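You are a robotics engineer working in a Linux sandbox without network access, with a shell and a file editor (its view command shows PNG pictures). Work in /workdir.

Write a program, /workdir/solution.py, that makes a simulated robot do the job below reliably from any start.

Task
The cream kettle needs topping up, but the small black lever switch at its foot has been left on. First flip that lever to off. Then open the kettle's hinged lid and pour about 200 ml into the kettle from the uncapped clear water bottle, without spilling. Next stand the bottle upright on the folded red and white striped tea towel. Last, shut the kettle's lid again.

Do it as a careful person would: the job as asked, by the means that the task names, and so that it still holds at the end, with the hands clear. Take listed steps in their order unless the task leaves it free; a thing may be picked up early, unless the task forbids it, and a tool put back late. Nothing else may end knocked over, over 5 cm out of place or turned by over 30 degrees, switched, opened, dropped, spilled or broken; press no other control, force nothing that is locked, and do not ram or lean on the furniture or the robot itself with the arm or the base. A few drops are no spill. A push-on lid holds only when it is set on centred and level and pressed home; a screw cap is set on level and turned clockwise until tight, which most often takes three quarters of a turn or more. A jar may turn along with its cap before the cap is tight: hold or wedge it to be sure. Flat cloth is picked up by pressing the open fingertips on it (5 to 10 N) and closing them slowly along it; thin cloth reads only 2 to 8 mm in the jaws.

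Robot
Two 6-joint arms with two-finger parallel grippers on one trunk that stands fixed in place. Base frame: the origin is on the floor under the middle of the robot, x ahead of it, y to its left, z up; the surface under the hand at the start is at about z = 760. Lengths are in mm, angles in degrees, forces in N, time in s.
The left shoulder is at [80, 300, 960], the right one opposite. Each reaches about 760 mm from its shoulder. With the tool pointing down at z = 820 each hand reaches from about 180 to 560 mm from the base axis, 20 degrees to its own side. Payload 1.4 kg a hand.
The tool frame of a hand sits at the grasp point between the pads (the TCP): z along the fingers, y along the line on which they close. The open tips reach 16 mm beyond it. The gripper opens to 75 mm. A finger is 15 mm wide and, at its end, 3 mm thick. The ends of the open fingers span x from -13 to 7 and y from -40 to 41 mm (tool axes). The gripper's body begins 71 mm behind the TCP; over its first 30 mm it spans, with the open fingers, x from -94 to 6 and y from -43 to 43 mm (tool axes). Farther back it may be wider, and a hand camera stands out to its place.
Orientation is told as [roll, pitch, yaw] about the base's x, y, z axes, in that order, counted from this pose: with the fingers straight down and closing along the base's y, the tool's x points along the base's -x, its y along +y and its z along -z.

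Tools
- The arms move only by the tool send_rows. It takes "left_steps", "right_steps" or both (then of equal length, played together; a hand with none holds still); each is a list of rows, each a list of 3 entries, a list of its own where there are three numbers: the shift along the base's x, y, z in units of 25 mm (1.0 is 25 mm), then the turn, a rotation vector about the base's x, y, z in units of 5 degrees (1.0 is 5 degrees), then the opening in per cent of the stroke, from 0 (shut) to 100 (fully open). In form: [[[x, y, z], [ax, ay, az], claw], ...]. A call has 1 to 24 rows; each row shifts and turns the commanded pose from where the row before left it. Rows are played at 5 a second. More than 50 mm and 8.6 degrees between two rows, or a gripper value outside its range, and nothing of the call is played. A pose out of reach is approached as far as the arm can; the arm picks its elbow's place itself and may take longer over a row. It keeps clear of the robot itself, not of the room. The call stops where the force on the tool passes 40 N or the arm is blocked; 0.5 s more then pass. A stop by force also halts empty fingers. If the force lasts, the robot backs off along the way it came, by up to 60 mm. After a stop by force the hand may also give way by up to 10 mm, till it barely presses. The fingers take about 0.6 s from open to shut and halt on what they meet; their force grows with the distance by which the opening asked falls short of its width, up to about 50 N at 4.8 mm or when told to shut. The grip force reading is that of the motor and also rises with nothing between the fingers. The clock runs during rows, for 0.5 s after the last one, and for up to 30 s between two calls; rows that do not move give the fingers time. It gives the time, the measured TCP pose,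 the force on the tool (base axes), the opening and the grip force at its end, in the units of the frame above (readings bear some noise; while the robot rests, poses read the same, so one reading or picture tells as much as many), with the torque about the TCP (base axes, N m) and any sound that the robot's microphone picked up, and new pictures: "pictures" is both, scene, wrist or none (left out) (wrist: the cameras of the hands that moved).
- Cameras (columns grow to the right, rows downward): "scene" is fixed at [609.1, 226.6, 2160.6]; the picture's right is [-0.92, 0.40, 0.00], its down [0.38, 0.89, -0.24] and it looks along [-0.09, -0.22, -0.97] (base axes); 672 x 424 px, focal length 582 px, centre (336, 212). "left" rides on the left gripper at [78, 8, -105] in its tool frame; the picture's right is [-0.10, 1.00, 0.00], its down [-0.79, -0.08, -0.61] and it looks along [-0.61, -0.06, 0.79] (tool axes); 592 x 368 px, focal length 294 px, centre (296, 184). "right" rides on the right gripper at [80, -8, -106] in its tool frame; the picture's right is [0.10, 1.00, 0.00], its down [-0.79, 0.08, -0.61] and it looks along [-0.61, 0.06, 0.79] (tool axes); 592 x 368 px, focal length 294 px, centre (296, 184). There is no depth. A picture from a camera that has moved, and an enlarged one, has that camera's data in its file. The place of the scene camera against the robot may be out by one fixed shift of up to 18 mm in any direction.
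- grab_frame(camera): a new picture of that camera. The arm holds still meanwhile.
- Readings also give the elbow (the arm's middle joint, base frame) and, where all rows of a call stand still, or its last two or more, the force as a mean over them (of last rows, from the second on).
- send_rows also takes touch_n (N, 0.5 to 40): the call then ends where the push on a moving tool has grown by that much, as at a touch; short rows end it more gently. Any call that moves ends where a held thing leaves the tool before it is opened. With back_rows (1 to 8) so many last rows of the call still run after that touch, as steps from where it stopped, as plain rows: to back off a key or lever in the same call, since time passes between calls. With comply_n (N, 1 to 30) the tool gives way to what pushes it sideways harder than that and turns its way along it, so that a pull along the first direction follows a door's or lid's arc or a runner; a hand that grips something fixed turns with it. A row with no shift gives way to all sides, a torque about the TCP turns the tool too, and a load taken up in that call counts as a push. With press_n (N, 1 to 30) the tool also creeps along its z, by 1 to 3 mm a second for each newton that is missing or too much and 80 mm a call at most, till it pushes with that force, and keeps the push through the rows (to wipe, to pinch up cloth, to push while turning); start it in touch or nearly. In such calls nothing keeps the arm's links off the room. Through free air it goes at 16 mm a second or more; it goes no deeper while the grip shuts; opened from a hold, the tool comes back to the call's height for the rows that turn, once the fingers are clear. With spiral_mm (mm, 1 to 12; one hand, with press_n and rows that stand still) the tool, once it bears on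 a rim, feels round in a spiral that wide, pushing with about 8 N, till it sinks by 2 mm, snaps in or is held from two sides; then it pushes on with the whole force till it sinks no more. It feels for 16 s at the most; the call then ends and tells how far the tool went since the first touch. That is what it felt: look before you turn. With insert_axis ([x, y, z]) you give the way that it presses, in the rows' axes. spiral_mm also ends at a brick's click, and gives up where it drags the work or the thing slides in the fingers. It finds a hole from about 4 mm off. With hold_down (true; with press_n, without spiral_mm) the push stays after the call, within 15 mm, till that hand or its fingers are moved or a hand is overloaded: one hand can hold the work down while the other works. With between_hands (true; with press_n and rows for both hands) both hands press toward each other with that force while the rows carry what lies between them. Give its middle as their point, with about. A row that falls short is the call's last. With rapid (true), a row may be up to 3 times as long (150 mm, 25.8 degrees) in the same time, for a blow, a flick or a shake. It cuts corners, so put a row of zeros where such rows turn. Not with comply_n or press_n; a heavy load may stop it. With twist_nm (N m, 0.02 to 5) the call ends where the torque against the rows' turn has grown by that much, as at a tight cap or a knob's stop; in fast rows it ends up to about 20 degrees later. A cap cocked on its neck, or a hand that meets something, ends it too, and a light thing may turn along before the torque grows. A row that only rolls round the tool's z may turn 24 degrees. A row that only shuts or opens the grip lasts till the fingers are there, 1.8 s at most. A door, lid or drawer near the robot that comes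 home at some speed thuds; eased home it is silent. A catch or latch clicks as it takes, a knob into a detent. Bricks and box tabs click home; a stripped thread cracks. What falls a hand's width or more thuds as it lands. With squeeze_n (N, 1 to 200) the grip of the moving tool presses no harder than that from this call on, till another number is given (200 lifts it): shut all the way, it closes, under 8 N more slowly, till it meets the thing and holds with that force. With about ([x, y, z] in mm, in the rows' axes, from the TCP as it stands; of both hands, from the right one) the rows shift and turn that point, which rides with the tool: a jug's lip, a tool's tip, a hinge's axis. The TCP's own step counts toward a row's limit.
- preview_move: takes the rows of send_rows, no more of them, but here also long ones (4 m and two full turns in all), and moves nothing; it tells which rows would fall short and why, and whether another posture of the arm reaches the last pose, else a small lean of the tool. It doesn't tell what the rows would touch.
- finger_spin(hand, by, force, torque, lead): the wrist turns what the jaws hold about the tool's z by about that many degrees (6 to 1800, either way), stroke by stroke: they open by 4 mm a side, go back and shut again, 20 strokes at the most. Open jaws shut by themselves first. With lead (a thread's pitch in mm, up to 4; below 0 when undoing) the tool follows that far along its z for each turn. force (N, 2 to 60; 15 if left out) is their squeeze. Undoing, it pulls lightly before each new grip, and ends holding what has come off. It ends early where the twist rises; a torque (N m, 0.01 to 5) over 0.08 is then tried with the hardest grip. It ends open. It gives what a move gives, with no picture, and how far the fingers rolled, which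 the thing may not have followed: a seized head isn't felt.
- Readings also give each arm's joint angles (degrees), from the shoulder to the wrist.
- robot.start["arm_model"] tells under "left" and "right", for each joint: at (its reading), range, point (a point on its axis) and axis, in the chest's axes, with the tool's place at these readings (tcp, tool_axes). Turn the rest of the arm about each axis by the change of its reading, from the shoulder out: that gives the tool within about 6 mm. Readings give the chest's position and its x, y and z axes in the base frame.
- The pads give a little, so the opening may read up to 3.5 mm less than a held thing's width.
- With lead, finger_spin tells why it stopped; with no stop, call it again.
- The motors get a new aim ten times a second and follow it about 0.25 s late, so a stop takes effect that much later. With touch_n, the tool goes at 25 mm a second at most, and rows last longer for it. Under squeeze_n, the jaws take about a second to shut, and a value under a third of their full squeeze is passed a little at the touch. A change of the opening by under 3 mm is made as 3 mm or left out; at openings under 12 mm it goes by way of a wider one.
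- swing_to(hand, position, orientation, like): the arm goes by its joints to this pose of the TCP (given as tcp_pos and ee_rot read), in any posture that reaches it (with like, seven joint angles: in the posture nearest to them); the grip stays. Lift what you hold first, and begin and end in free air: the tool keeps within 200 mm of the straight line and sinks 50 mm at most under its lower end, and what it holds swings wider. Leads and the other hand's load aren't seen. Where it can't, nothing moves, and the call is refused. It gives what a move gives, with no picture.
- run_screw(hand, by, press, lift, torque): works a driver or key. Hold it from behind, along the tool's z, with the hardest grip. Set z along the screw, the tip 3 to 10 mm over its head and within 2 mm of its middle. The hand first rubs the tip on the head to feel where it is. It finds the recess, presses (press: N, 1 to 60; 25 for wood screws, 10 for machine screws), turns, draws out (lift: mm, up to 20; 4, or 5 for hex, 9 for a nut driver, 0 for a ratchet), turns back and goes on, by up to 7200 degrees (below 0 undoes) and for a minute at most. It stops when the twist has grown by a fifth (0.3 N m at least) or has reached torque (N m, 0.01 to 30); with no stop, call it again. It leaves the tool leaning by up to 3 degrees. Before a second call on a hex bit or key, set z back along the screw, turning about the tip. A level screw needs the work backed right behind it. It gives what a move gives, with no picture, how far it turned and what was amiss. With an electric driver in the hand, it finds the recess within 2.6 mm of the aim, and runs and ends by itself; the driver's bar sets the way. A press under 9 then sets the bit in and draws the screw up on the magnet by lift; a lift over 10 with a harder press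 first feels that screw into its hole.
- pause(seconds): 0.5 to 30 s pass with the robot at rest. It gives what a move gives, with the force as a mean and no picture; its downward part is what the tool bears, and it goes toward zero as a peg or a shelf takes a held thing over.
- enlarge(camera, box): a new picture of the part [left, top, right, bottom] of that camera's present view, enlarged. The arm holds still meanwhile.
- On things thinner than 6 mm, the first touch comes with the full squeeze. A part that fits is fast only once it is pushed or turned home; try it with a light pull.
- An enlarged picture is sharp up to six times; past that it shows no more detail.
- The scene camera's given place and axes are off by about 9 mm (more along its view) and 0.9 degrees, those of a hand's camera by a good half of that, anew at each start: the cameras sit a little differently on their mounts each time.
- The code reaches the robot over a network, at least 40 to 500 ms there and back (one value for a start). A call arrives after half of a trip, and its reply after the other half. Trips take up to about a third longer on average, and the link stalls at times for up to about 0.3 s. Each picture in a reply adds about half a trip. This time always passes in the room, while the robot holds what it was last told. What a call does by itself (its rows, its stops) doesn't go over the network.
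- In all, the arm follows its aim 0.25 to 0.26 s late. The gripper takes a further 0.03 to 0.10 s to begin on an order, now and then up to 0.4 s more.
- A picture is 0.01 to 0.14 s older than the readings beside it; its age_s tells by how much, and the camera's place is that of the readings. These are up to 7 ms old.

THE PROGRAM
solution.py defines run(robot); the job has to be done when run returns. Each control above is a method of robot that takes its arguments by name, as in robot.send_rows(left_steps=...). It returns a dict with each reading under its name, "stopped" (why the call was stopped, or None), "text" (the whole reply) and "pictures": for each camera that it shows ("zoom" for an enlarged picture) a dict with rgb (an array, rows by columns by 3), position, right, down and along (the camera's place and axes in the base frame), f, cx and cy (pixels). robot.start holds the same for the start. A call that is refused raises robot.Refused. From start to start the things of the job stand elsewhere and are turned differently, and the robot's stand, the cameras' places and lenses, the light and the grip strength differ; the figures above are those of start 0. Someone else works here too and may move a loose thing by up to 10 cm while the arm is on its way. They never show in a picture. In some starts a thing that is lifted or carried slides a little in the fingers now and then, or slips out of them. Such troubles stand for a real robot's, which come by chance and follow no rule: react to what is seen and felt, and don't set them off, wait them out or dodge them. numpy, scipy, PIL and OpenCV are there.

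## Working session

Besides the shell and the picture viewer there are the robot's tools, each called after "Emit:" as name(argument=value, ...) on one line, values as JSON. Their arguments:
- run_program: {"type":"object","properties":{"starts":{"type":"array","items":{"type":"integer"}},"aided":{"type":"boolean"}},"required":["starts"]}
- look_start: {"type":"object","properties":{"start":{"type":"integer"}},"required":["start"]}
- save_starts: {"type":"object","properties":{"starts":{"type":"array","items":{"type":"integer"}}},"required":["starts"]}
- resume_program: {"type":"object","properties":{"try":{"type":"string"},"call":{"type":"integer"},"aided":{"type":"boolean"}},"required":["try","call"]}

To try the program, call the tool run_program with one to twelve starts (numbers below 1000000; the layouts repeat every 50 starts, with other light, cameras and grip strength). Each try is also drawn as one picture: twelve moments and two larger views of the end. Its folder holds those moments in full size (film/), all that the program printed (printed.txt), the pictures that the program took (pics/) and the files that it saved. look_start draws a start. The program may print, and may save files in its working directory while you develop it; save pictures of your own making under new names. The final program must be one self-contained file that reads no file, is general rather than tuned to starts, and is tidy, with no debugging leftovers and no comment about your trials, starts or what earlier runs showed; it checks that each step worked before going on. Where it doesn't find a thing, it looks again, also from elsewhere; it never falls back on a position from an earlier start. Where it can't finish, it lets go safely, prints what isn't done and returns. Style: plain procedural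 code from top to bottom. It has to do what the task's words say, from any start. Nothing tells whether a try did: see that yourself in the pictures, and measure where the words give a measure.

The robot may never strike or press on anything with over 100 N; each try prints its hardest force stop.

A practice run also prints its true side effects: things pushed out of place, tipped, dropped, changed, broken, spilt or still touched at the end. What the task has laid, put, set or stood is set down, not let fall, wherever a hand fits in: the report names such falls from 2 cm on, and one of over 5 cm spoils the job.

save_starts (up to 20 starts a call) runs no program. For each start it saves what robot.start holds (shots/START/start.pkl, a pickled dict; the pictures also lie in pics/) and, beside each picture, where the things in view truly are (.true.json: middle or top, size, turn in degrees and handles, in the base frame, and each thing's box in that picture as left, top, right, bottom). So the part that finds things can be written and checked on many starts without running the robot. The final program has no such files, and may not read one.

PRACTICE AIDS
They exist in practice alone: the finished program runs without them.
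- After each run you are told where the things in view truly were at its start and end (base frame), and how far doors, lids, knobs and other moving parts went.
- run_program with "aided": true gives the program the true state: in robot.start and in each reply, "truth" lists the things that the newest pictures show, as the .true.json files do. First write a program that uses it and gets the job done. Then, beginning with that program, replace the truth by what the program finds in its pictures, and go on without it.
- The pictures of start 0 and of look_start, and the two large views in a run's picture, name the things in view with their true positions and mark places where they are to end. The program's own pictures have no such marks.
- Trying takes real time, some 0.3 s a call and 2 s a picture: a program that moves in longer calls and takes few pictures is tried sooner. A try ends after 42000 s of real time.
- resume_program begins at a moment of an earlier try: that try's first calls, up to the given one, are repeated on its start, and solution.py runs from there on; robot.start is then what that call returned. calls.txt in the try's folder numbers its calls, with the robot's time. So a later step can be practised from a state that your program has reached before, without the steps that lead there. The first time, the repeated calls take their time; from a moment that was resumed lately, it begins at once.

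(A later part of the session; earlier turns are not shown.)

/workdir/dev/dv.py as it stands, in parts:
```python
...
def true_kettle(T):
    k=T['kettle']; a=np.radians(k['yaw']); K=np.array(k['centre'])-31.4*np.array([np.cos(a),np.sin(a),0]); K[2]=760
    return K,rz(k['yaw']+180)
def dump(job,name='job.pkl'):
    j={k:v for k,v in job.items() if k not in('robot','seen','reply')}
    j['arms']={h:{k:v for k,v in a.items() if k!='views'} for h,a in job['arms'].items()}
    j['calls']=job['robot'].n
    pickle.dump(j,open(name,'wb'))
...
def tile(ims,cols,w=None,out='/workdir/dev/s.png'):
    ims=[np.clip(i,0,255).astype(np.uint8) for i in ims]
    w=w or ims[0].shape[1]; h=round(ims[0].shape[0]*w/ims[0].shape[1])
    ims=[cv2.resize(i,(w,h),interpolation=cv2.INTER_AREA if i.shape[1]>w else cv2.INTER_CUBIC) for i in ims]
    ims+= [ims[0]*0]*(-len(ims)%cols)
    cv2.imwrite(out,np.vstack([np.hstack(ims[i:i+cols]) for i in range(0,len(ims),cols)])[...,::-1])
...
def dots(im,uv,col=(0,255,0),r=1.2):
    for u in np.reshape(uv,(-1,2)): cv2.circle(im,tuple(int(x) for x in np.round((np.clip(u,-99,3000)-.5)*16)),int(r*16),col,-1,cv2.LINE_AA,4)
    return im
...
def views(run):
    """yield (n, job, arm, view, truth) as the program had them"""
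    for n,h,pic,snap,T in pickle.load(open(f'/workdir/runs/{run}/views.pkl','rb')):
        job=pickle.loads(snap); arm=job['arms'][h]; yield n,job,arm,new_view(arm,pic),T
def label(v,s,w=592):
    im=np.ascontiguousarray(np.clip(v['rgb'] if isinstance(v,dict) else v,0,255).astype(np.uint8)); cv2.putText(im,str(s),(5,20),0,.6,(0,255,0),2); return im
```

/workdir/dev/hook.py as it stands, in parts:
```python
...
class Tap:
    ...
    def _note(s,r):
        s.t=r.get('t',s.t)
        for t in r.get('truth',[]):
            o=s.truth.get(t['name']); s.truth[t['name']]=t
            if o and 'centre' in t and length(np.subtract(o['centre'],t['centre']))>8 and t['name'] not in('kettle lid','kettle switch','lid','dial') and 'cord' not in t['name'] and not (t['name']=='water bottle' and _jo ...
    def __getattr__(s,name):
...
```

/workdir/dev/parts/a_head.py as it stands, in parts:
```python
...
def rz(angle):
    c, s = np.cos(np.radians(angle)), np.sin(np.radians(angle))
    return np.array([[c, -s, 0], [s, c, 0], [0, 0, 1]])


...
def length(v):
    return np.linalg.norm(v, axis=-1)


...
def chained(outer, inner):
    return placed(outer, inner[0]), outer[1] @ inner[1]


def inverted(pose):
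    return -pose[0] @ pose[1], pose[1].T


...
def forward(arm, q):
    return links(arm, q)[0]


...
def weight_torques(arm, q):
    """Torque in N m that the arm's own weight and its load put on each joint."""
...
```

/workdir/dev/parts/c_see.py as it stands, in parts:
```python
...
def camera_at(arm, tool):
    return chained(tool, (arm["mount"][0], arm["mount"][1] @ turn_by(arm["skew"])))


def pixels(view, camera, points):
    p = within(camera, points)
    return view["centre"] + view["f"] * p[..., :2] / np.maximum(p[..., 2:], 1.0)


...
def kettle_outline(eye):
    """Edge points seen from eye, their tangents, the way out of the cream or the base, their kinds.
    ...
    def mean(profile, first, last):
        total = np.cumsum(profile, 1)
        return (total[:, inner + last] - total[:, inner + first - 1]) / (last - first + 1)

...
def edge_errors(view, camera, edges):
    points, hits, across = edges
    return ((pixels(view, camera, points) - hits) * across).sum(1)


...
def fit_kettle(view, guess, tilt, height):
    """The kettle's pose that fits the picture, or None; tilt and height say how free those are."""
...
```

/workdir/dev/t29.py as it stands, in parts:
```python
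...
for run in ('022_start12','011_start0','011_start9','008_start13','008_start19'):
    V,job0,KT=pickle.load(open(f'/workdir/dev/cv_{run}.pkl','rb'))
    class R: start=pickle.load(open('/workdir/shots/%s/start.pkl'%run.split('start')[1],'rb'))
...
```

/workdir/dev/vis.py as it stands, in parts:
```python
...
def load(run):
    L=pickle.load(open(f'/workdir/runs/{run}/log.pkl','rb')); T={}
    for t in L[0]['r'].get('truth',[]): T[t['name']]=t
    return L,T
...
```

View /workdir/dev/s.png

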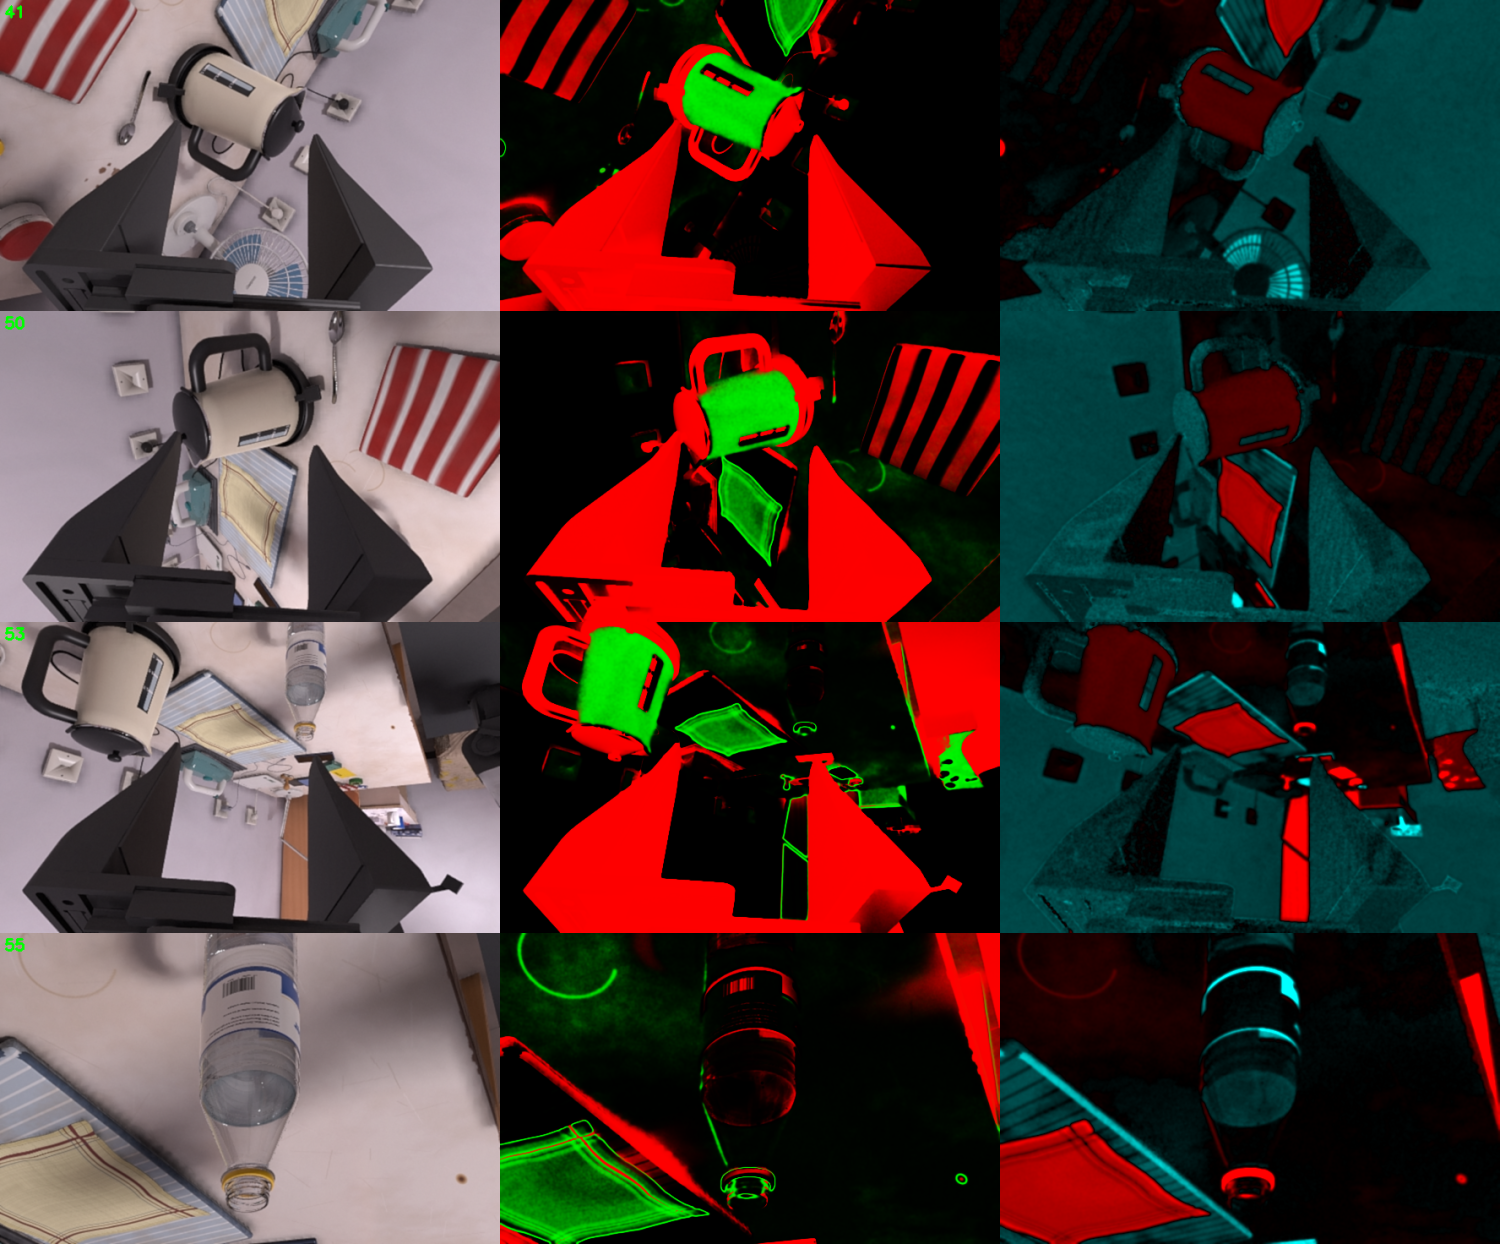

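```bash
cd /workdir/dev; cat > t25.py <<'E'
from dv import *
for run in sys.argv[1:]:
    V={'left':[],'right':[]}; KT=None
    for n,job,arm,v,T in views(run):
        if KT is None: KT=true_kettle(T)
        if T['kettle switch']['now']<13: break
        job0=job
        if v['f']<330:
            p=fit_kettle(v,KT,5,30)
            if p is not None and v['share']>.65: V[arm['hand']].append(dict(n=n,q=arm['read'],sl=arm['slack'],way=arm['way'],edges=v['edges'],f=v['f'],centre=v['centre'],own=np.sqrt(np.mean(edge_errors(v,chained(inverted(p),v['camera']),v['edges'])**2))))
    pickle.dump((V,job0,KT),open(f'/workdir/dev/cv_{run}.pkl','wb')); print(run,[len(v) for v in V.values()])
E
export OMP_NUM_THREADS=1 OPENBLAS_NUM_THREADS=1
python3 t25.py 024_start37 024_start43 024_start47 023_start1 & python3 t25.py 024_start12 024_start20 024_start26; wait
cat > t36.py <<'E'
from dv import *
G=dict(off=[.5,.8,.8,2.5,2.5,4],flex=[.01,.06,.08,.2,.2,.1],skew=[.4]*3,tcp=[1.5,1,2.5],aside=[2,2,2],back=[.2,.2,.2,.4,.4,.4],sgn=[.01,.01,.2,.5,.5,.5],gain=[.01]*6,wflex=[.01,.2,.2,1,1,1])
U=np.array([0,.04,.04,.25,.25,0])
for run in sys.argv[1].split(','):
  V,job0,KT=pickle.load(open(f'/workdir/dev/cv_{run}.pkl','rb'))
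  for h,vs in V.items():
    arm=job0['arms'][h]; told=arm['told']; wh=weight_torques(arm,arm['home'])
    for v in vs: v['w']=weight_torques(arm,v['q'])
    for ex in [x.split('+') for x in sys.argv[2:]]:
        names=['off','flex','skew','tcp','aside']+[e for e in ex if e!='none']
        def own(x):
            o={k:np.zeros(len(s)) for k,s in G.items()}; i=4
            for k in names: o[k]=x[i:i+len(G[k])]*G[k]; i+=len(G[k])
            return o
        def mis(o,q,w,way): return o['off']+(U+o['flex']+o['wflex'])*w-o['back']*way*(1-abs(np.tanh(w/[9,.5,.5,.15,.15,.1]))*('sgn' in ex))+o['gain']*(q-arm['home'])+o['sgn']*np.tanh(w/[9,.5,.5,.15,.15,.1])
        def err(x):
            o=own(x); arm.update(skew=o['skew'],tcp=told['tcp']+o['tcp'],root=told['root']+o['aside']+forward(told,arm['home'])[0]-forward(told,arm['home']+mis(o,arm['home'],wh,0))[0]); K=(KT[0]+x[:3],KT[1]@rz(x[3]))
            return [edge_errors(v,chained(inverted(K),camera_at(arm,forward(arm,v['q']+v['sl']+mis(o,v['q'],v['w'],v['way'])))),v['edges']) for v in vs]
        n=4+sum(len(G[k]) for k in names)
        r=least_squares(lambda x:np.r_[np.concatenate(err(x))/3,x[2]/1.5,x[4:]],np.zeros(n),x_scale='jac'); o=own(r.x); E=err(r.x)
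        print(run[4:],h[0],'%-9s rms %.2f max %.1f'%('+'.join(ex),np.sqrt(np.mean(np.concatenate(E)**2)),max(np.sqrt(np.mean(e**2)) for e in E)),'K',r.x[:3],' '.join(f"{k} {np.round(o[k],2 if k in('back','gain','sgn','wflex') else 1).tolist()}" for k in names if k not in('skew','tcp','aside','flex') and (k!='off' or ex==['none'])),flush=True)
E
python3 t36.py 024_start37,024_start43,024_start47 none back sgn back+sgn wflex gain > o1 & python3 t36.py 024_start12,024_start20,024_start26 none back sgn back+sgn > o2; wait; cat o1 o2
```

```text
024_start12 [19, 15]
024_start20 [17, 13]
024_start26 [14, 14]
024_start37 [12, 6]
024_start43 [17, 12]
024_start47 [16, 15]
023_start1 [14, 15]
start37 l none      rms 0.81 max 1.1 K [ 7.9  5.7 -0.2] off [0.0, -0.7, 0.6, -0.4, 3.4, 1.2]
start37 l back      rms 0.77 max 1.1 K [ 7.7  5.4 -0.2] back [-0.05, 0.01, -0.04, -0.03, 0.06, 0.1]
start37 l sgn       rms 0.76 max 1.1 K [ 6.1  6.2 -0.5] sgn [0.0, 0.01, 0.02, 0.13, 0.24, 0.39]
start37 l back+sgn  rms 0.75 max 1.1 K [ 6.4  5.9 -0.5] back [-0.01, -0.01, 0.0, 0.01, 0.03, 0.12] sgn [-0.0, 0.01, 0.02, 0.14, 0.2, 0.36]
start37 l wflex     rms 0.78 max 1.3 K [ 6.6  6.7 -0.9] wflex [-0.0, 0.11, 0.12, -0.28, 0.8, 0.58]
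start37 l gain      rms 0.71 max 1.1 K [ 5.8  5.6 -0.5] gain [0.0, 0.02, 0.0, 0.0, -0.01, -0.0]
start37 r none      rms 0.50 max 0.7 K [-0.4  3.7  0.6] off [0.0, 0.1, 0.3, -1.6, 1.0, 1.3]
start37 r back      rms 0.48 max 0.7 K [-1.4  3.9  0.5] back [0.01, 0.02, -0.02, -0.02, 0.01, -0.18]
start37 r sgn       rms 0.48 max 0.7 K [-1.5  2.5  0.2] sgn [0.0, -0.0, 0.0, -0.06, 0.1, -0.28]
start37 r back+sgn  rms 0.48 max 0.8 K [-2.1  2.1  0.2] back [0.0, 0.0, -0.0, -0.02, 0.02, -0.14] sgn [0.0, -0.0, 0.0, -0.07, 0.12, -0.22]
start37 r wflex     rms 0.49 max 0.7 K [-1.2  2.4  0.4] wflex [-0.0, 0.05, 0.06, -0.07, 0.33, -0.14]
start37 r gain      rms 0.44 max 0.7 K [-1.6  1.4  0.3] gain [-0.0, 0.0, -0.0, -0.0, -0.0, 0.01]
start43 l none      rms 0.94 max 2.1 K [ 0.3 -0.1 -0.1] off [-0.0, -0.5, 0.2, 2.3, 0.2, -0.3]
start43 l back      rms 0.87 max 1.7 K [ 0.4  0.4 -0.4] back [-0.03, -0.04, 0.01, 0.0, 0.12, -0.13]
start43 l sgn       rms 0.85 max 1.9 K [-0.4 -0.4 -0.4] sgn [-0.0, 0.01, 0.02, 0.09, 0.33, 0.45]
start43 l back+sgn  rms 0.81 max 1.7 K [-0.5 -0.2 -0.3] back [-0.03, 0.11, -0.0, 0.0, 0.24, -0.17] sgn [-0.0, 0.01, 0.03, 0.18, 0.14, 0.51]
start43 l wflex     rms 0.93 max 2.1 K [ 0.3  0.1 -0.3] wflex [0.0, 0.04, -0.0, 0.07, 0.46, 1.17]
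start43 l gain      rms 0.84 max 1.9 K [ 0.7 -0.3 -0.6] gain [0.0, 0.01, -0.0, -0.0, -0.01, -0.0]
start43 r none      rms 0.74 max 0.9 K [-3.2  5.1  0.1] off [0.0, -0.4, 0.8, -2.6, 3.1, -0.4]
start43 r back      rms 0.71 max 1.0 K [-3.4  5.4  0.2] back [0.06, -0.03, -0.04, -0.02, 0.01, 0.19]
start43 r sgn       rms 0.70 max 0.9 K [ 0.7  4.4 -0.3] sgn [0.0, -0.0, 0.06, -0.47, 0.15, -0.19]
start43 r back+sgn  rms 0.67 max 0.9 K [ 0.1  5.  -0.1] back [0.05, -0.0, -0.0, 0.24, 0.05, 0.27] sgn [-0.0, -0.0, 0.04, -0.45, 0.1, -0.24]
start43 r wflex     rms 0.73 max 0.9 K [-2.9  4.8  0.1] wflex [-0.0, -0.02, -0.06, -0.33, -0.15, -0.29]
start43 r gain      rms 0.69 max 0.9 K [-4.2  3.   0.4] gain [-0.0, -0.0, -0.01, -0.0, -0.0, 0.01]
start47 l none      rms 1.61 max 5.0 K [-1.5 -0.2  1. ] off [-0.0, 0.6, -0.3, -3.6, 0.4, 0.8]
start47 l back      rms 1.54 max 4.7 K [-0.  -1.6  1.1] back [-0.03, -0.03, -0.07, -0.1, -0.17, -0.03]
start47 l sgn       rms 1.50 max 4.3 K [ 0.2 -0.7  2.1] sgn [-0.0, 0.0, -0.03, -0.28, -0.58, 0.16]
start47 l back+sgn  rms 1.44 max 4.2 K [ 3.5 -1.2  2.2] back [-0.02, -0.17, 0.0, -0.48, -0.24, 0.04] sgn [-0.0, -0.0, -0.01, -0.58, -0.64, 0.4]
start47 l wflex     rms 1.55 max 4.6 K [-1.8 -0.   2.8] wflex [0.0, -0.0, -0.08, -0.33, -1.89, 0.14]
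start47 l gain      rms 1.43 max 4.1 K [-2.5 -1.5  2.8] gain [0.0, -0.0, 0.01, -0.0, 0.02, -0.01]
start47 r none      rms 0.78 max 1.4 K [0.4 2.8 0.4] off [0.0, -0.6, -0.1, 2.7, 0.2, -1.4]
start47 r back      rms 0.61 max 0.9 K [1.3 3.5 0.6] back [0.17, 0.09, 0.02, 0.05, 0.17, 0.12]
start47 r sgn       rms 0.72 max 1.3 K [0.3 2.3 0. ] sgn [0.0, 0.0, 0.01, 0.08, 0.27, 0.24]
start47 r back+sgn  rms 0.64 max 1.1 K [0.7 2.8 0.3] back [0.11, 0.03, -0.0, -0.04, 0.19, 0.27] sgn [-0.0, 0.0, -0.02, -0.01, 0.13, -0.11]
start47 r wflex     rms 0.77 max 1.4 K [0.6 2.8 0.2] wflex [-0.0, 0.04, -0.08, -0.03, 0.33, 0.58]
start47 r gain      rms 0.74 max 1.2 K [0.7 2.1 0.4] gain [-0.01, -0.01, -0.0, -0.0, -0.0, -0.0]
start12 l none      rms 1.83 max 5.4 K [-0.1  0.3 -0.1] off [0.0, -0.7, 0.7, 3.5, -1.2, -1.5]
start12 l back      rms 1.79 max 5.2 K [ 0.1  0.2 -0.1] back [0.02, -0.05, -0.01, -0.0, 0.08, 0.31]
start12 l sgn       rms 1.72 max 4.8 K [-2.3  0.6 -0.8] sgn [-0.0, 0.02, 0.07, 0.34, 0.54, 0.33]
start12 l back+sgn  rms 1.72 max 4.8 K [-2.1  0.5 -0.8] back [0.01, -0.1, -0.0, 0.09, 0.04, 0.1] sgn [-0.0, 0.02, 0.07, 0.32, 0.54, 0.25]
start12 r none      rms 0.77 max 1.1 K [ 5.8 -1.3  0.6] off [-0.0, -0.9, -0.5, -2.6, -2.8, -3.7]
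start12 r back      rms 0.72 max 1.1 K [ 5.6 -0.6  0.8] back [0.04, 0.08, -0.06, -0.02, 0.01, 0.03]
start12 r sgn       rms 0.74 max 1.0 K [ 5.5 -1.4  0.4] sgn [0.0, -0.0, -0.02, 0.07, 0.18, -0.22]
start12 r back+sgn  rms 0.70 max 1.0 K [ 5.5 -0.9  0.6] back [0.04, -0.0, -0.0, -0.15, 0.21, -0.07] sgn [0.0, -0.0, -0.04, 0.07, 0.1, -0.09]
start20 l none      rms 0.86 max 1.8 K [ 6.4  5.3 -0.8] off [0.0, -0.0, -0.3, -2.5, 2.3, -2.4]
start20 l back      rms 0.84 max 1.8 K [ 6.7  4.7 -0.6] back [-0.02, 0.06, -0.01, 0.04, -0.03, 0.19]
start20 l sgn       rms 0.78 max 1.5 K [ 5.9  5.3 -0.8] sgn [-0.0, 0.01, 0.01, 0.19, 0.24, 0.25]
start20 l back+sgn  rms 0.75 max 1.4 K [ 6.8  5.1 -0.8] back [-0.06, -0.07, 0.0, -0.14, -0.31, 0.21] sgn [0.0, 0.01, 0.02, 0.16, 0.26, 0.19]
start20 r none      rms 0.88 max 1.7 K [ 4.2 -2.1  0.1] off [0.0, -1.5, 0.5, 0.8, -1.3, 1.3]
start20 r back      rms 0.76 max 1.1 K [ 4.9 -2.6 -0.1] back [0.06, 0.12, -0.04, 0.12, 0.12, -0.09]
start20 r sgn       rms 0.87 max 1.7 K [ 3.5 -2.3 -0.1] sgn [-0.0, 0.0, 0.04, 0.12, 0.1, 0.04]
start20 r back+sgn  rms 0.84 max 1.6 K [ 4.1 -1.9  0.1] back [0.02, -0.06, -0.0, 0.06, 0.36, -0.28] sgn [0.0, 0.0, 0.02, 0.11, -0.05, 0.07]
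start26 l none      rms 0.68 max 1.1 K [ 4.9  1.3 -0.7] off [-0.0, -0.2, -0.6, 3.2, 1.7, -0.8]
start26 l back      rms 0.59 max 1.0 K [ 3.7 -0.7  0. ] back [-0.02, 0.09, 0.12, -0.06, -0.08, 0.35]
start26 l sgn       rms 0.64 max 1.2 K [ 4.4  1.6 -1. ] sgn [0.0, 0.01, -0.02, -0.02, 0.2, 0.3]
start26 l back+sgn  rms 0.63 max 1.2 K [ 4.5  1.3 -0.9] back [0.0, -0.05, -0.0, -0.07, 0.06, 0.18] sgn [-0.0, 0.0, -0.02, 0.01, 0.18, 0.17]
start26 r none      rms 0.92 max 1.7 K [ 2.7 -0.6 -0. ] off [0.0, -0.6, 0.1, -4.7, -1.4, -2.0]
start26 r back      rms 0.80 max 1.7 K [ 4.4 -0.3 -0.4] back [-0.07, 0.02, -0.0, 0.1, 0.09, 0.01]
start26 r sgn       rms 0.90 max 1.7 K [ 3.2 -0.4 -0.2] sgn [0.0, 0.01, 0.01, -0.0, 0.13, 0.19]
start26 r back+sgn  rms 0.85 max 1.7 K [ 2.9 -0.4 -0.2] back [-0.06, -0.09, -0.0, -0.46, 0.12, 0.15] sgn [0.0, 0.01, 0.01, -0.03, 0.04, 0.16]
```

```bash
cd /workdir/dev; cat > t37.py <<'E'
from dv import *
ims=[]
for run in sys.argv[1].split(','):
    out=[]
    for n,job,arm,v,T in views(run):
        if T['kettle switch']['now']<13: break
        KT=true_kettle(T)
        if v['f']<330:
            u=pixels(v,v['camera'],KT[0]+[0,0,110])
            if length(u-[296,120])>100: continue
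            v['share']=0; p=fit_kettle(v,KT,5,30); out.append(f"{n}{arm['hand'][0]}:{v['share']:.2f}")
            if v['share']<.72 and len(ims)<12 and 'edges' in v:
                cam=chained(inverted(p or KT),v['camera']); k=4; x0,y0=np.clip((u-[100,90]).astype(int),0,[392,188])
                im=cv2.resize(np.clip(v['rgb'],0,255).astype(np.uint8)[y0:y0+180,x0:x0+200],None,fx=k,fy=k,interpolation=cv2.INTER_CUBIC)
                dots(im,(pixels(v,cam,kettle_outline(cam[0])[0])-[x0,y0])*k,(255,0,0),3); dots(im,(v['edges'][1]-[x0,y0])*k,(0,255,0),3); ims.append(label(im,f"{run[4:]} {out[-1]}"))
    print(run,*out)
tile(ims,4,400)
E
python3 t37.py 024_start37,024_start43,024_start47,024_start12,024_start20,024_start26
```

```text
024_start37 6l:0.66 8l:0.78 10l:0.81 13l:0.59 17l:0.76 20l:0.84 23r:0.82 26r:0.79 29r:0.59 32r:0.57 35r:0.56 37r:0.56 39r:0.55 41r:0.76 44r:0.55 46r:0.51 48r:0.78 50r:0.62 62l:0.84 66l:0.76 120r:0.61 123r:0.52 127l:0.79 130l:0.79
024_start43 6l:0.86 8l:0.76 10l:0.90 12l:0.78 15l:0.95 19l:0.93 22r:0.81 25r:0.55 27r:0.73 30r:0.53 32r:0.61 34r:0.56 36r:0.34 39r:0.31 41r:0.78 43r:0.73 45r:0.61 47r:0.83 57l:0.95 61l:0.90 85l:0.89 87l:0.96 91l:0.93 95l:0.93 99l:0.87 103l:0.92 109r:0.43 111r:0.75 115r:0.42 117r:0.80 119r:0.81 123r:0.51 125r:0.61 128r:0.79 131r:0.81 137l:0.91 143r:0.80
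024_start47 6l:0.98 8l:0.87 10l:0.82 12l:0.85 14l:0.73 17l:0.88 20l:0.71 23r:0.78 25r:0.77 28r:0.78 30r:0.80 32r:0.56 34r:0.52 37r:0.92 39r:0.80 83l:0.97 87l:0.69 91l:0.74 95l:0.98 98l:0.94 102l:0.71 106r:0.59 110r:0.97 114r:0.62 116r:1.00 119r:0.89 121r:0.92 124r:0.49 127r:1.00 129r:0.84 133l:0.91 139r:0.34 141r:0.38 143r:0.94
024_start12 6l:0.77 8l:0.69 10l:0.73 12l:0.79 15l:0.72 18l:0.80 20l:0.49 22l:0.77 25l:0.75 28r:0.77 30r:0.78 34r:0.66 36r:0.77 39r:0.60 41r:0.61 44r:0.80 47r:0.61 57l:0.77 60l:0.82 89l:0.85 93l:0.78 97l:0.82 99l:0.87 102l:0.73 104l:0.90 110r:0.56 112r:0.88 115r:0.54 119r:0.94 121r:0.80 125r:0.66 128r:0.60 130r:0.71 133r:0.86 135r:0.86 140l:0.85 147r:0.63
024_start20 6l:0.85 8l:0.80 10l:0.84 13l:0.87 16l:0.68 18l:0.53 20l:0.87 23r:0.71 25r:0.78 28r:0.74 30r:0.43 32r:0.58 35r:0.69 37r:0.87 39r:0.75 49l:0.78 54l:0.88 92l:0.90 96l:0.94 99l:0.87 102l:0.53 105l:0.66 109l:0.94 111l:0.84 115r:0.84 119r:0.83 122r:0.63 126r:0.76 128r:0.86 131r:0.82 135l:0.93 142r:0.48 144r:0.46 146r:0.94
024_start26 6l:0.96 8l:0.96 10l:0.88 12l:0.93 15l:0.89 17l:0.90 20r:0.75 23r:0.73 25r:0.79 29r:0.65 32r:0.52 34r:0.56 37r:0.80 39r:0.81 54l:0.46 57l:0.92 61l:0.91 65l:0.90 67l:0.76 69l:0.79 71l:0.78 75r:0.77 79r:0.93 83r:0.67 85r:0.58 87r:0.84 90r:0.86 92r:0.85 94r:0.87 98l:0.90 104r:0.54 106r:0.51 108r:0.80
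```

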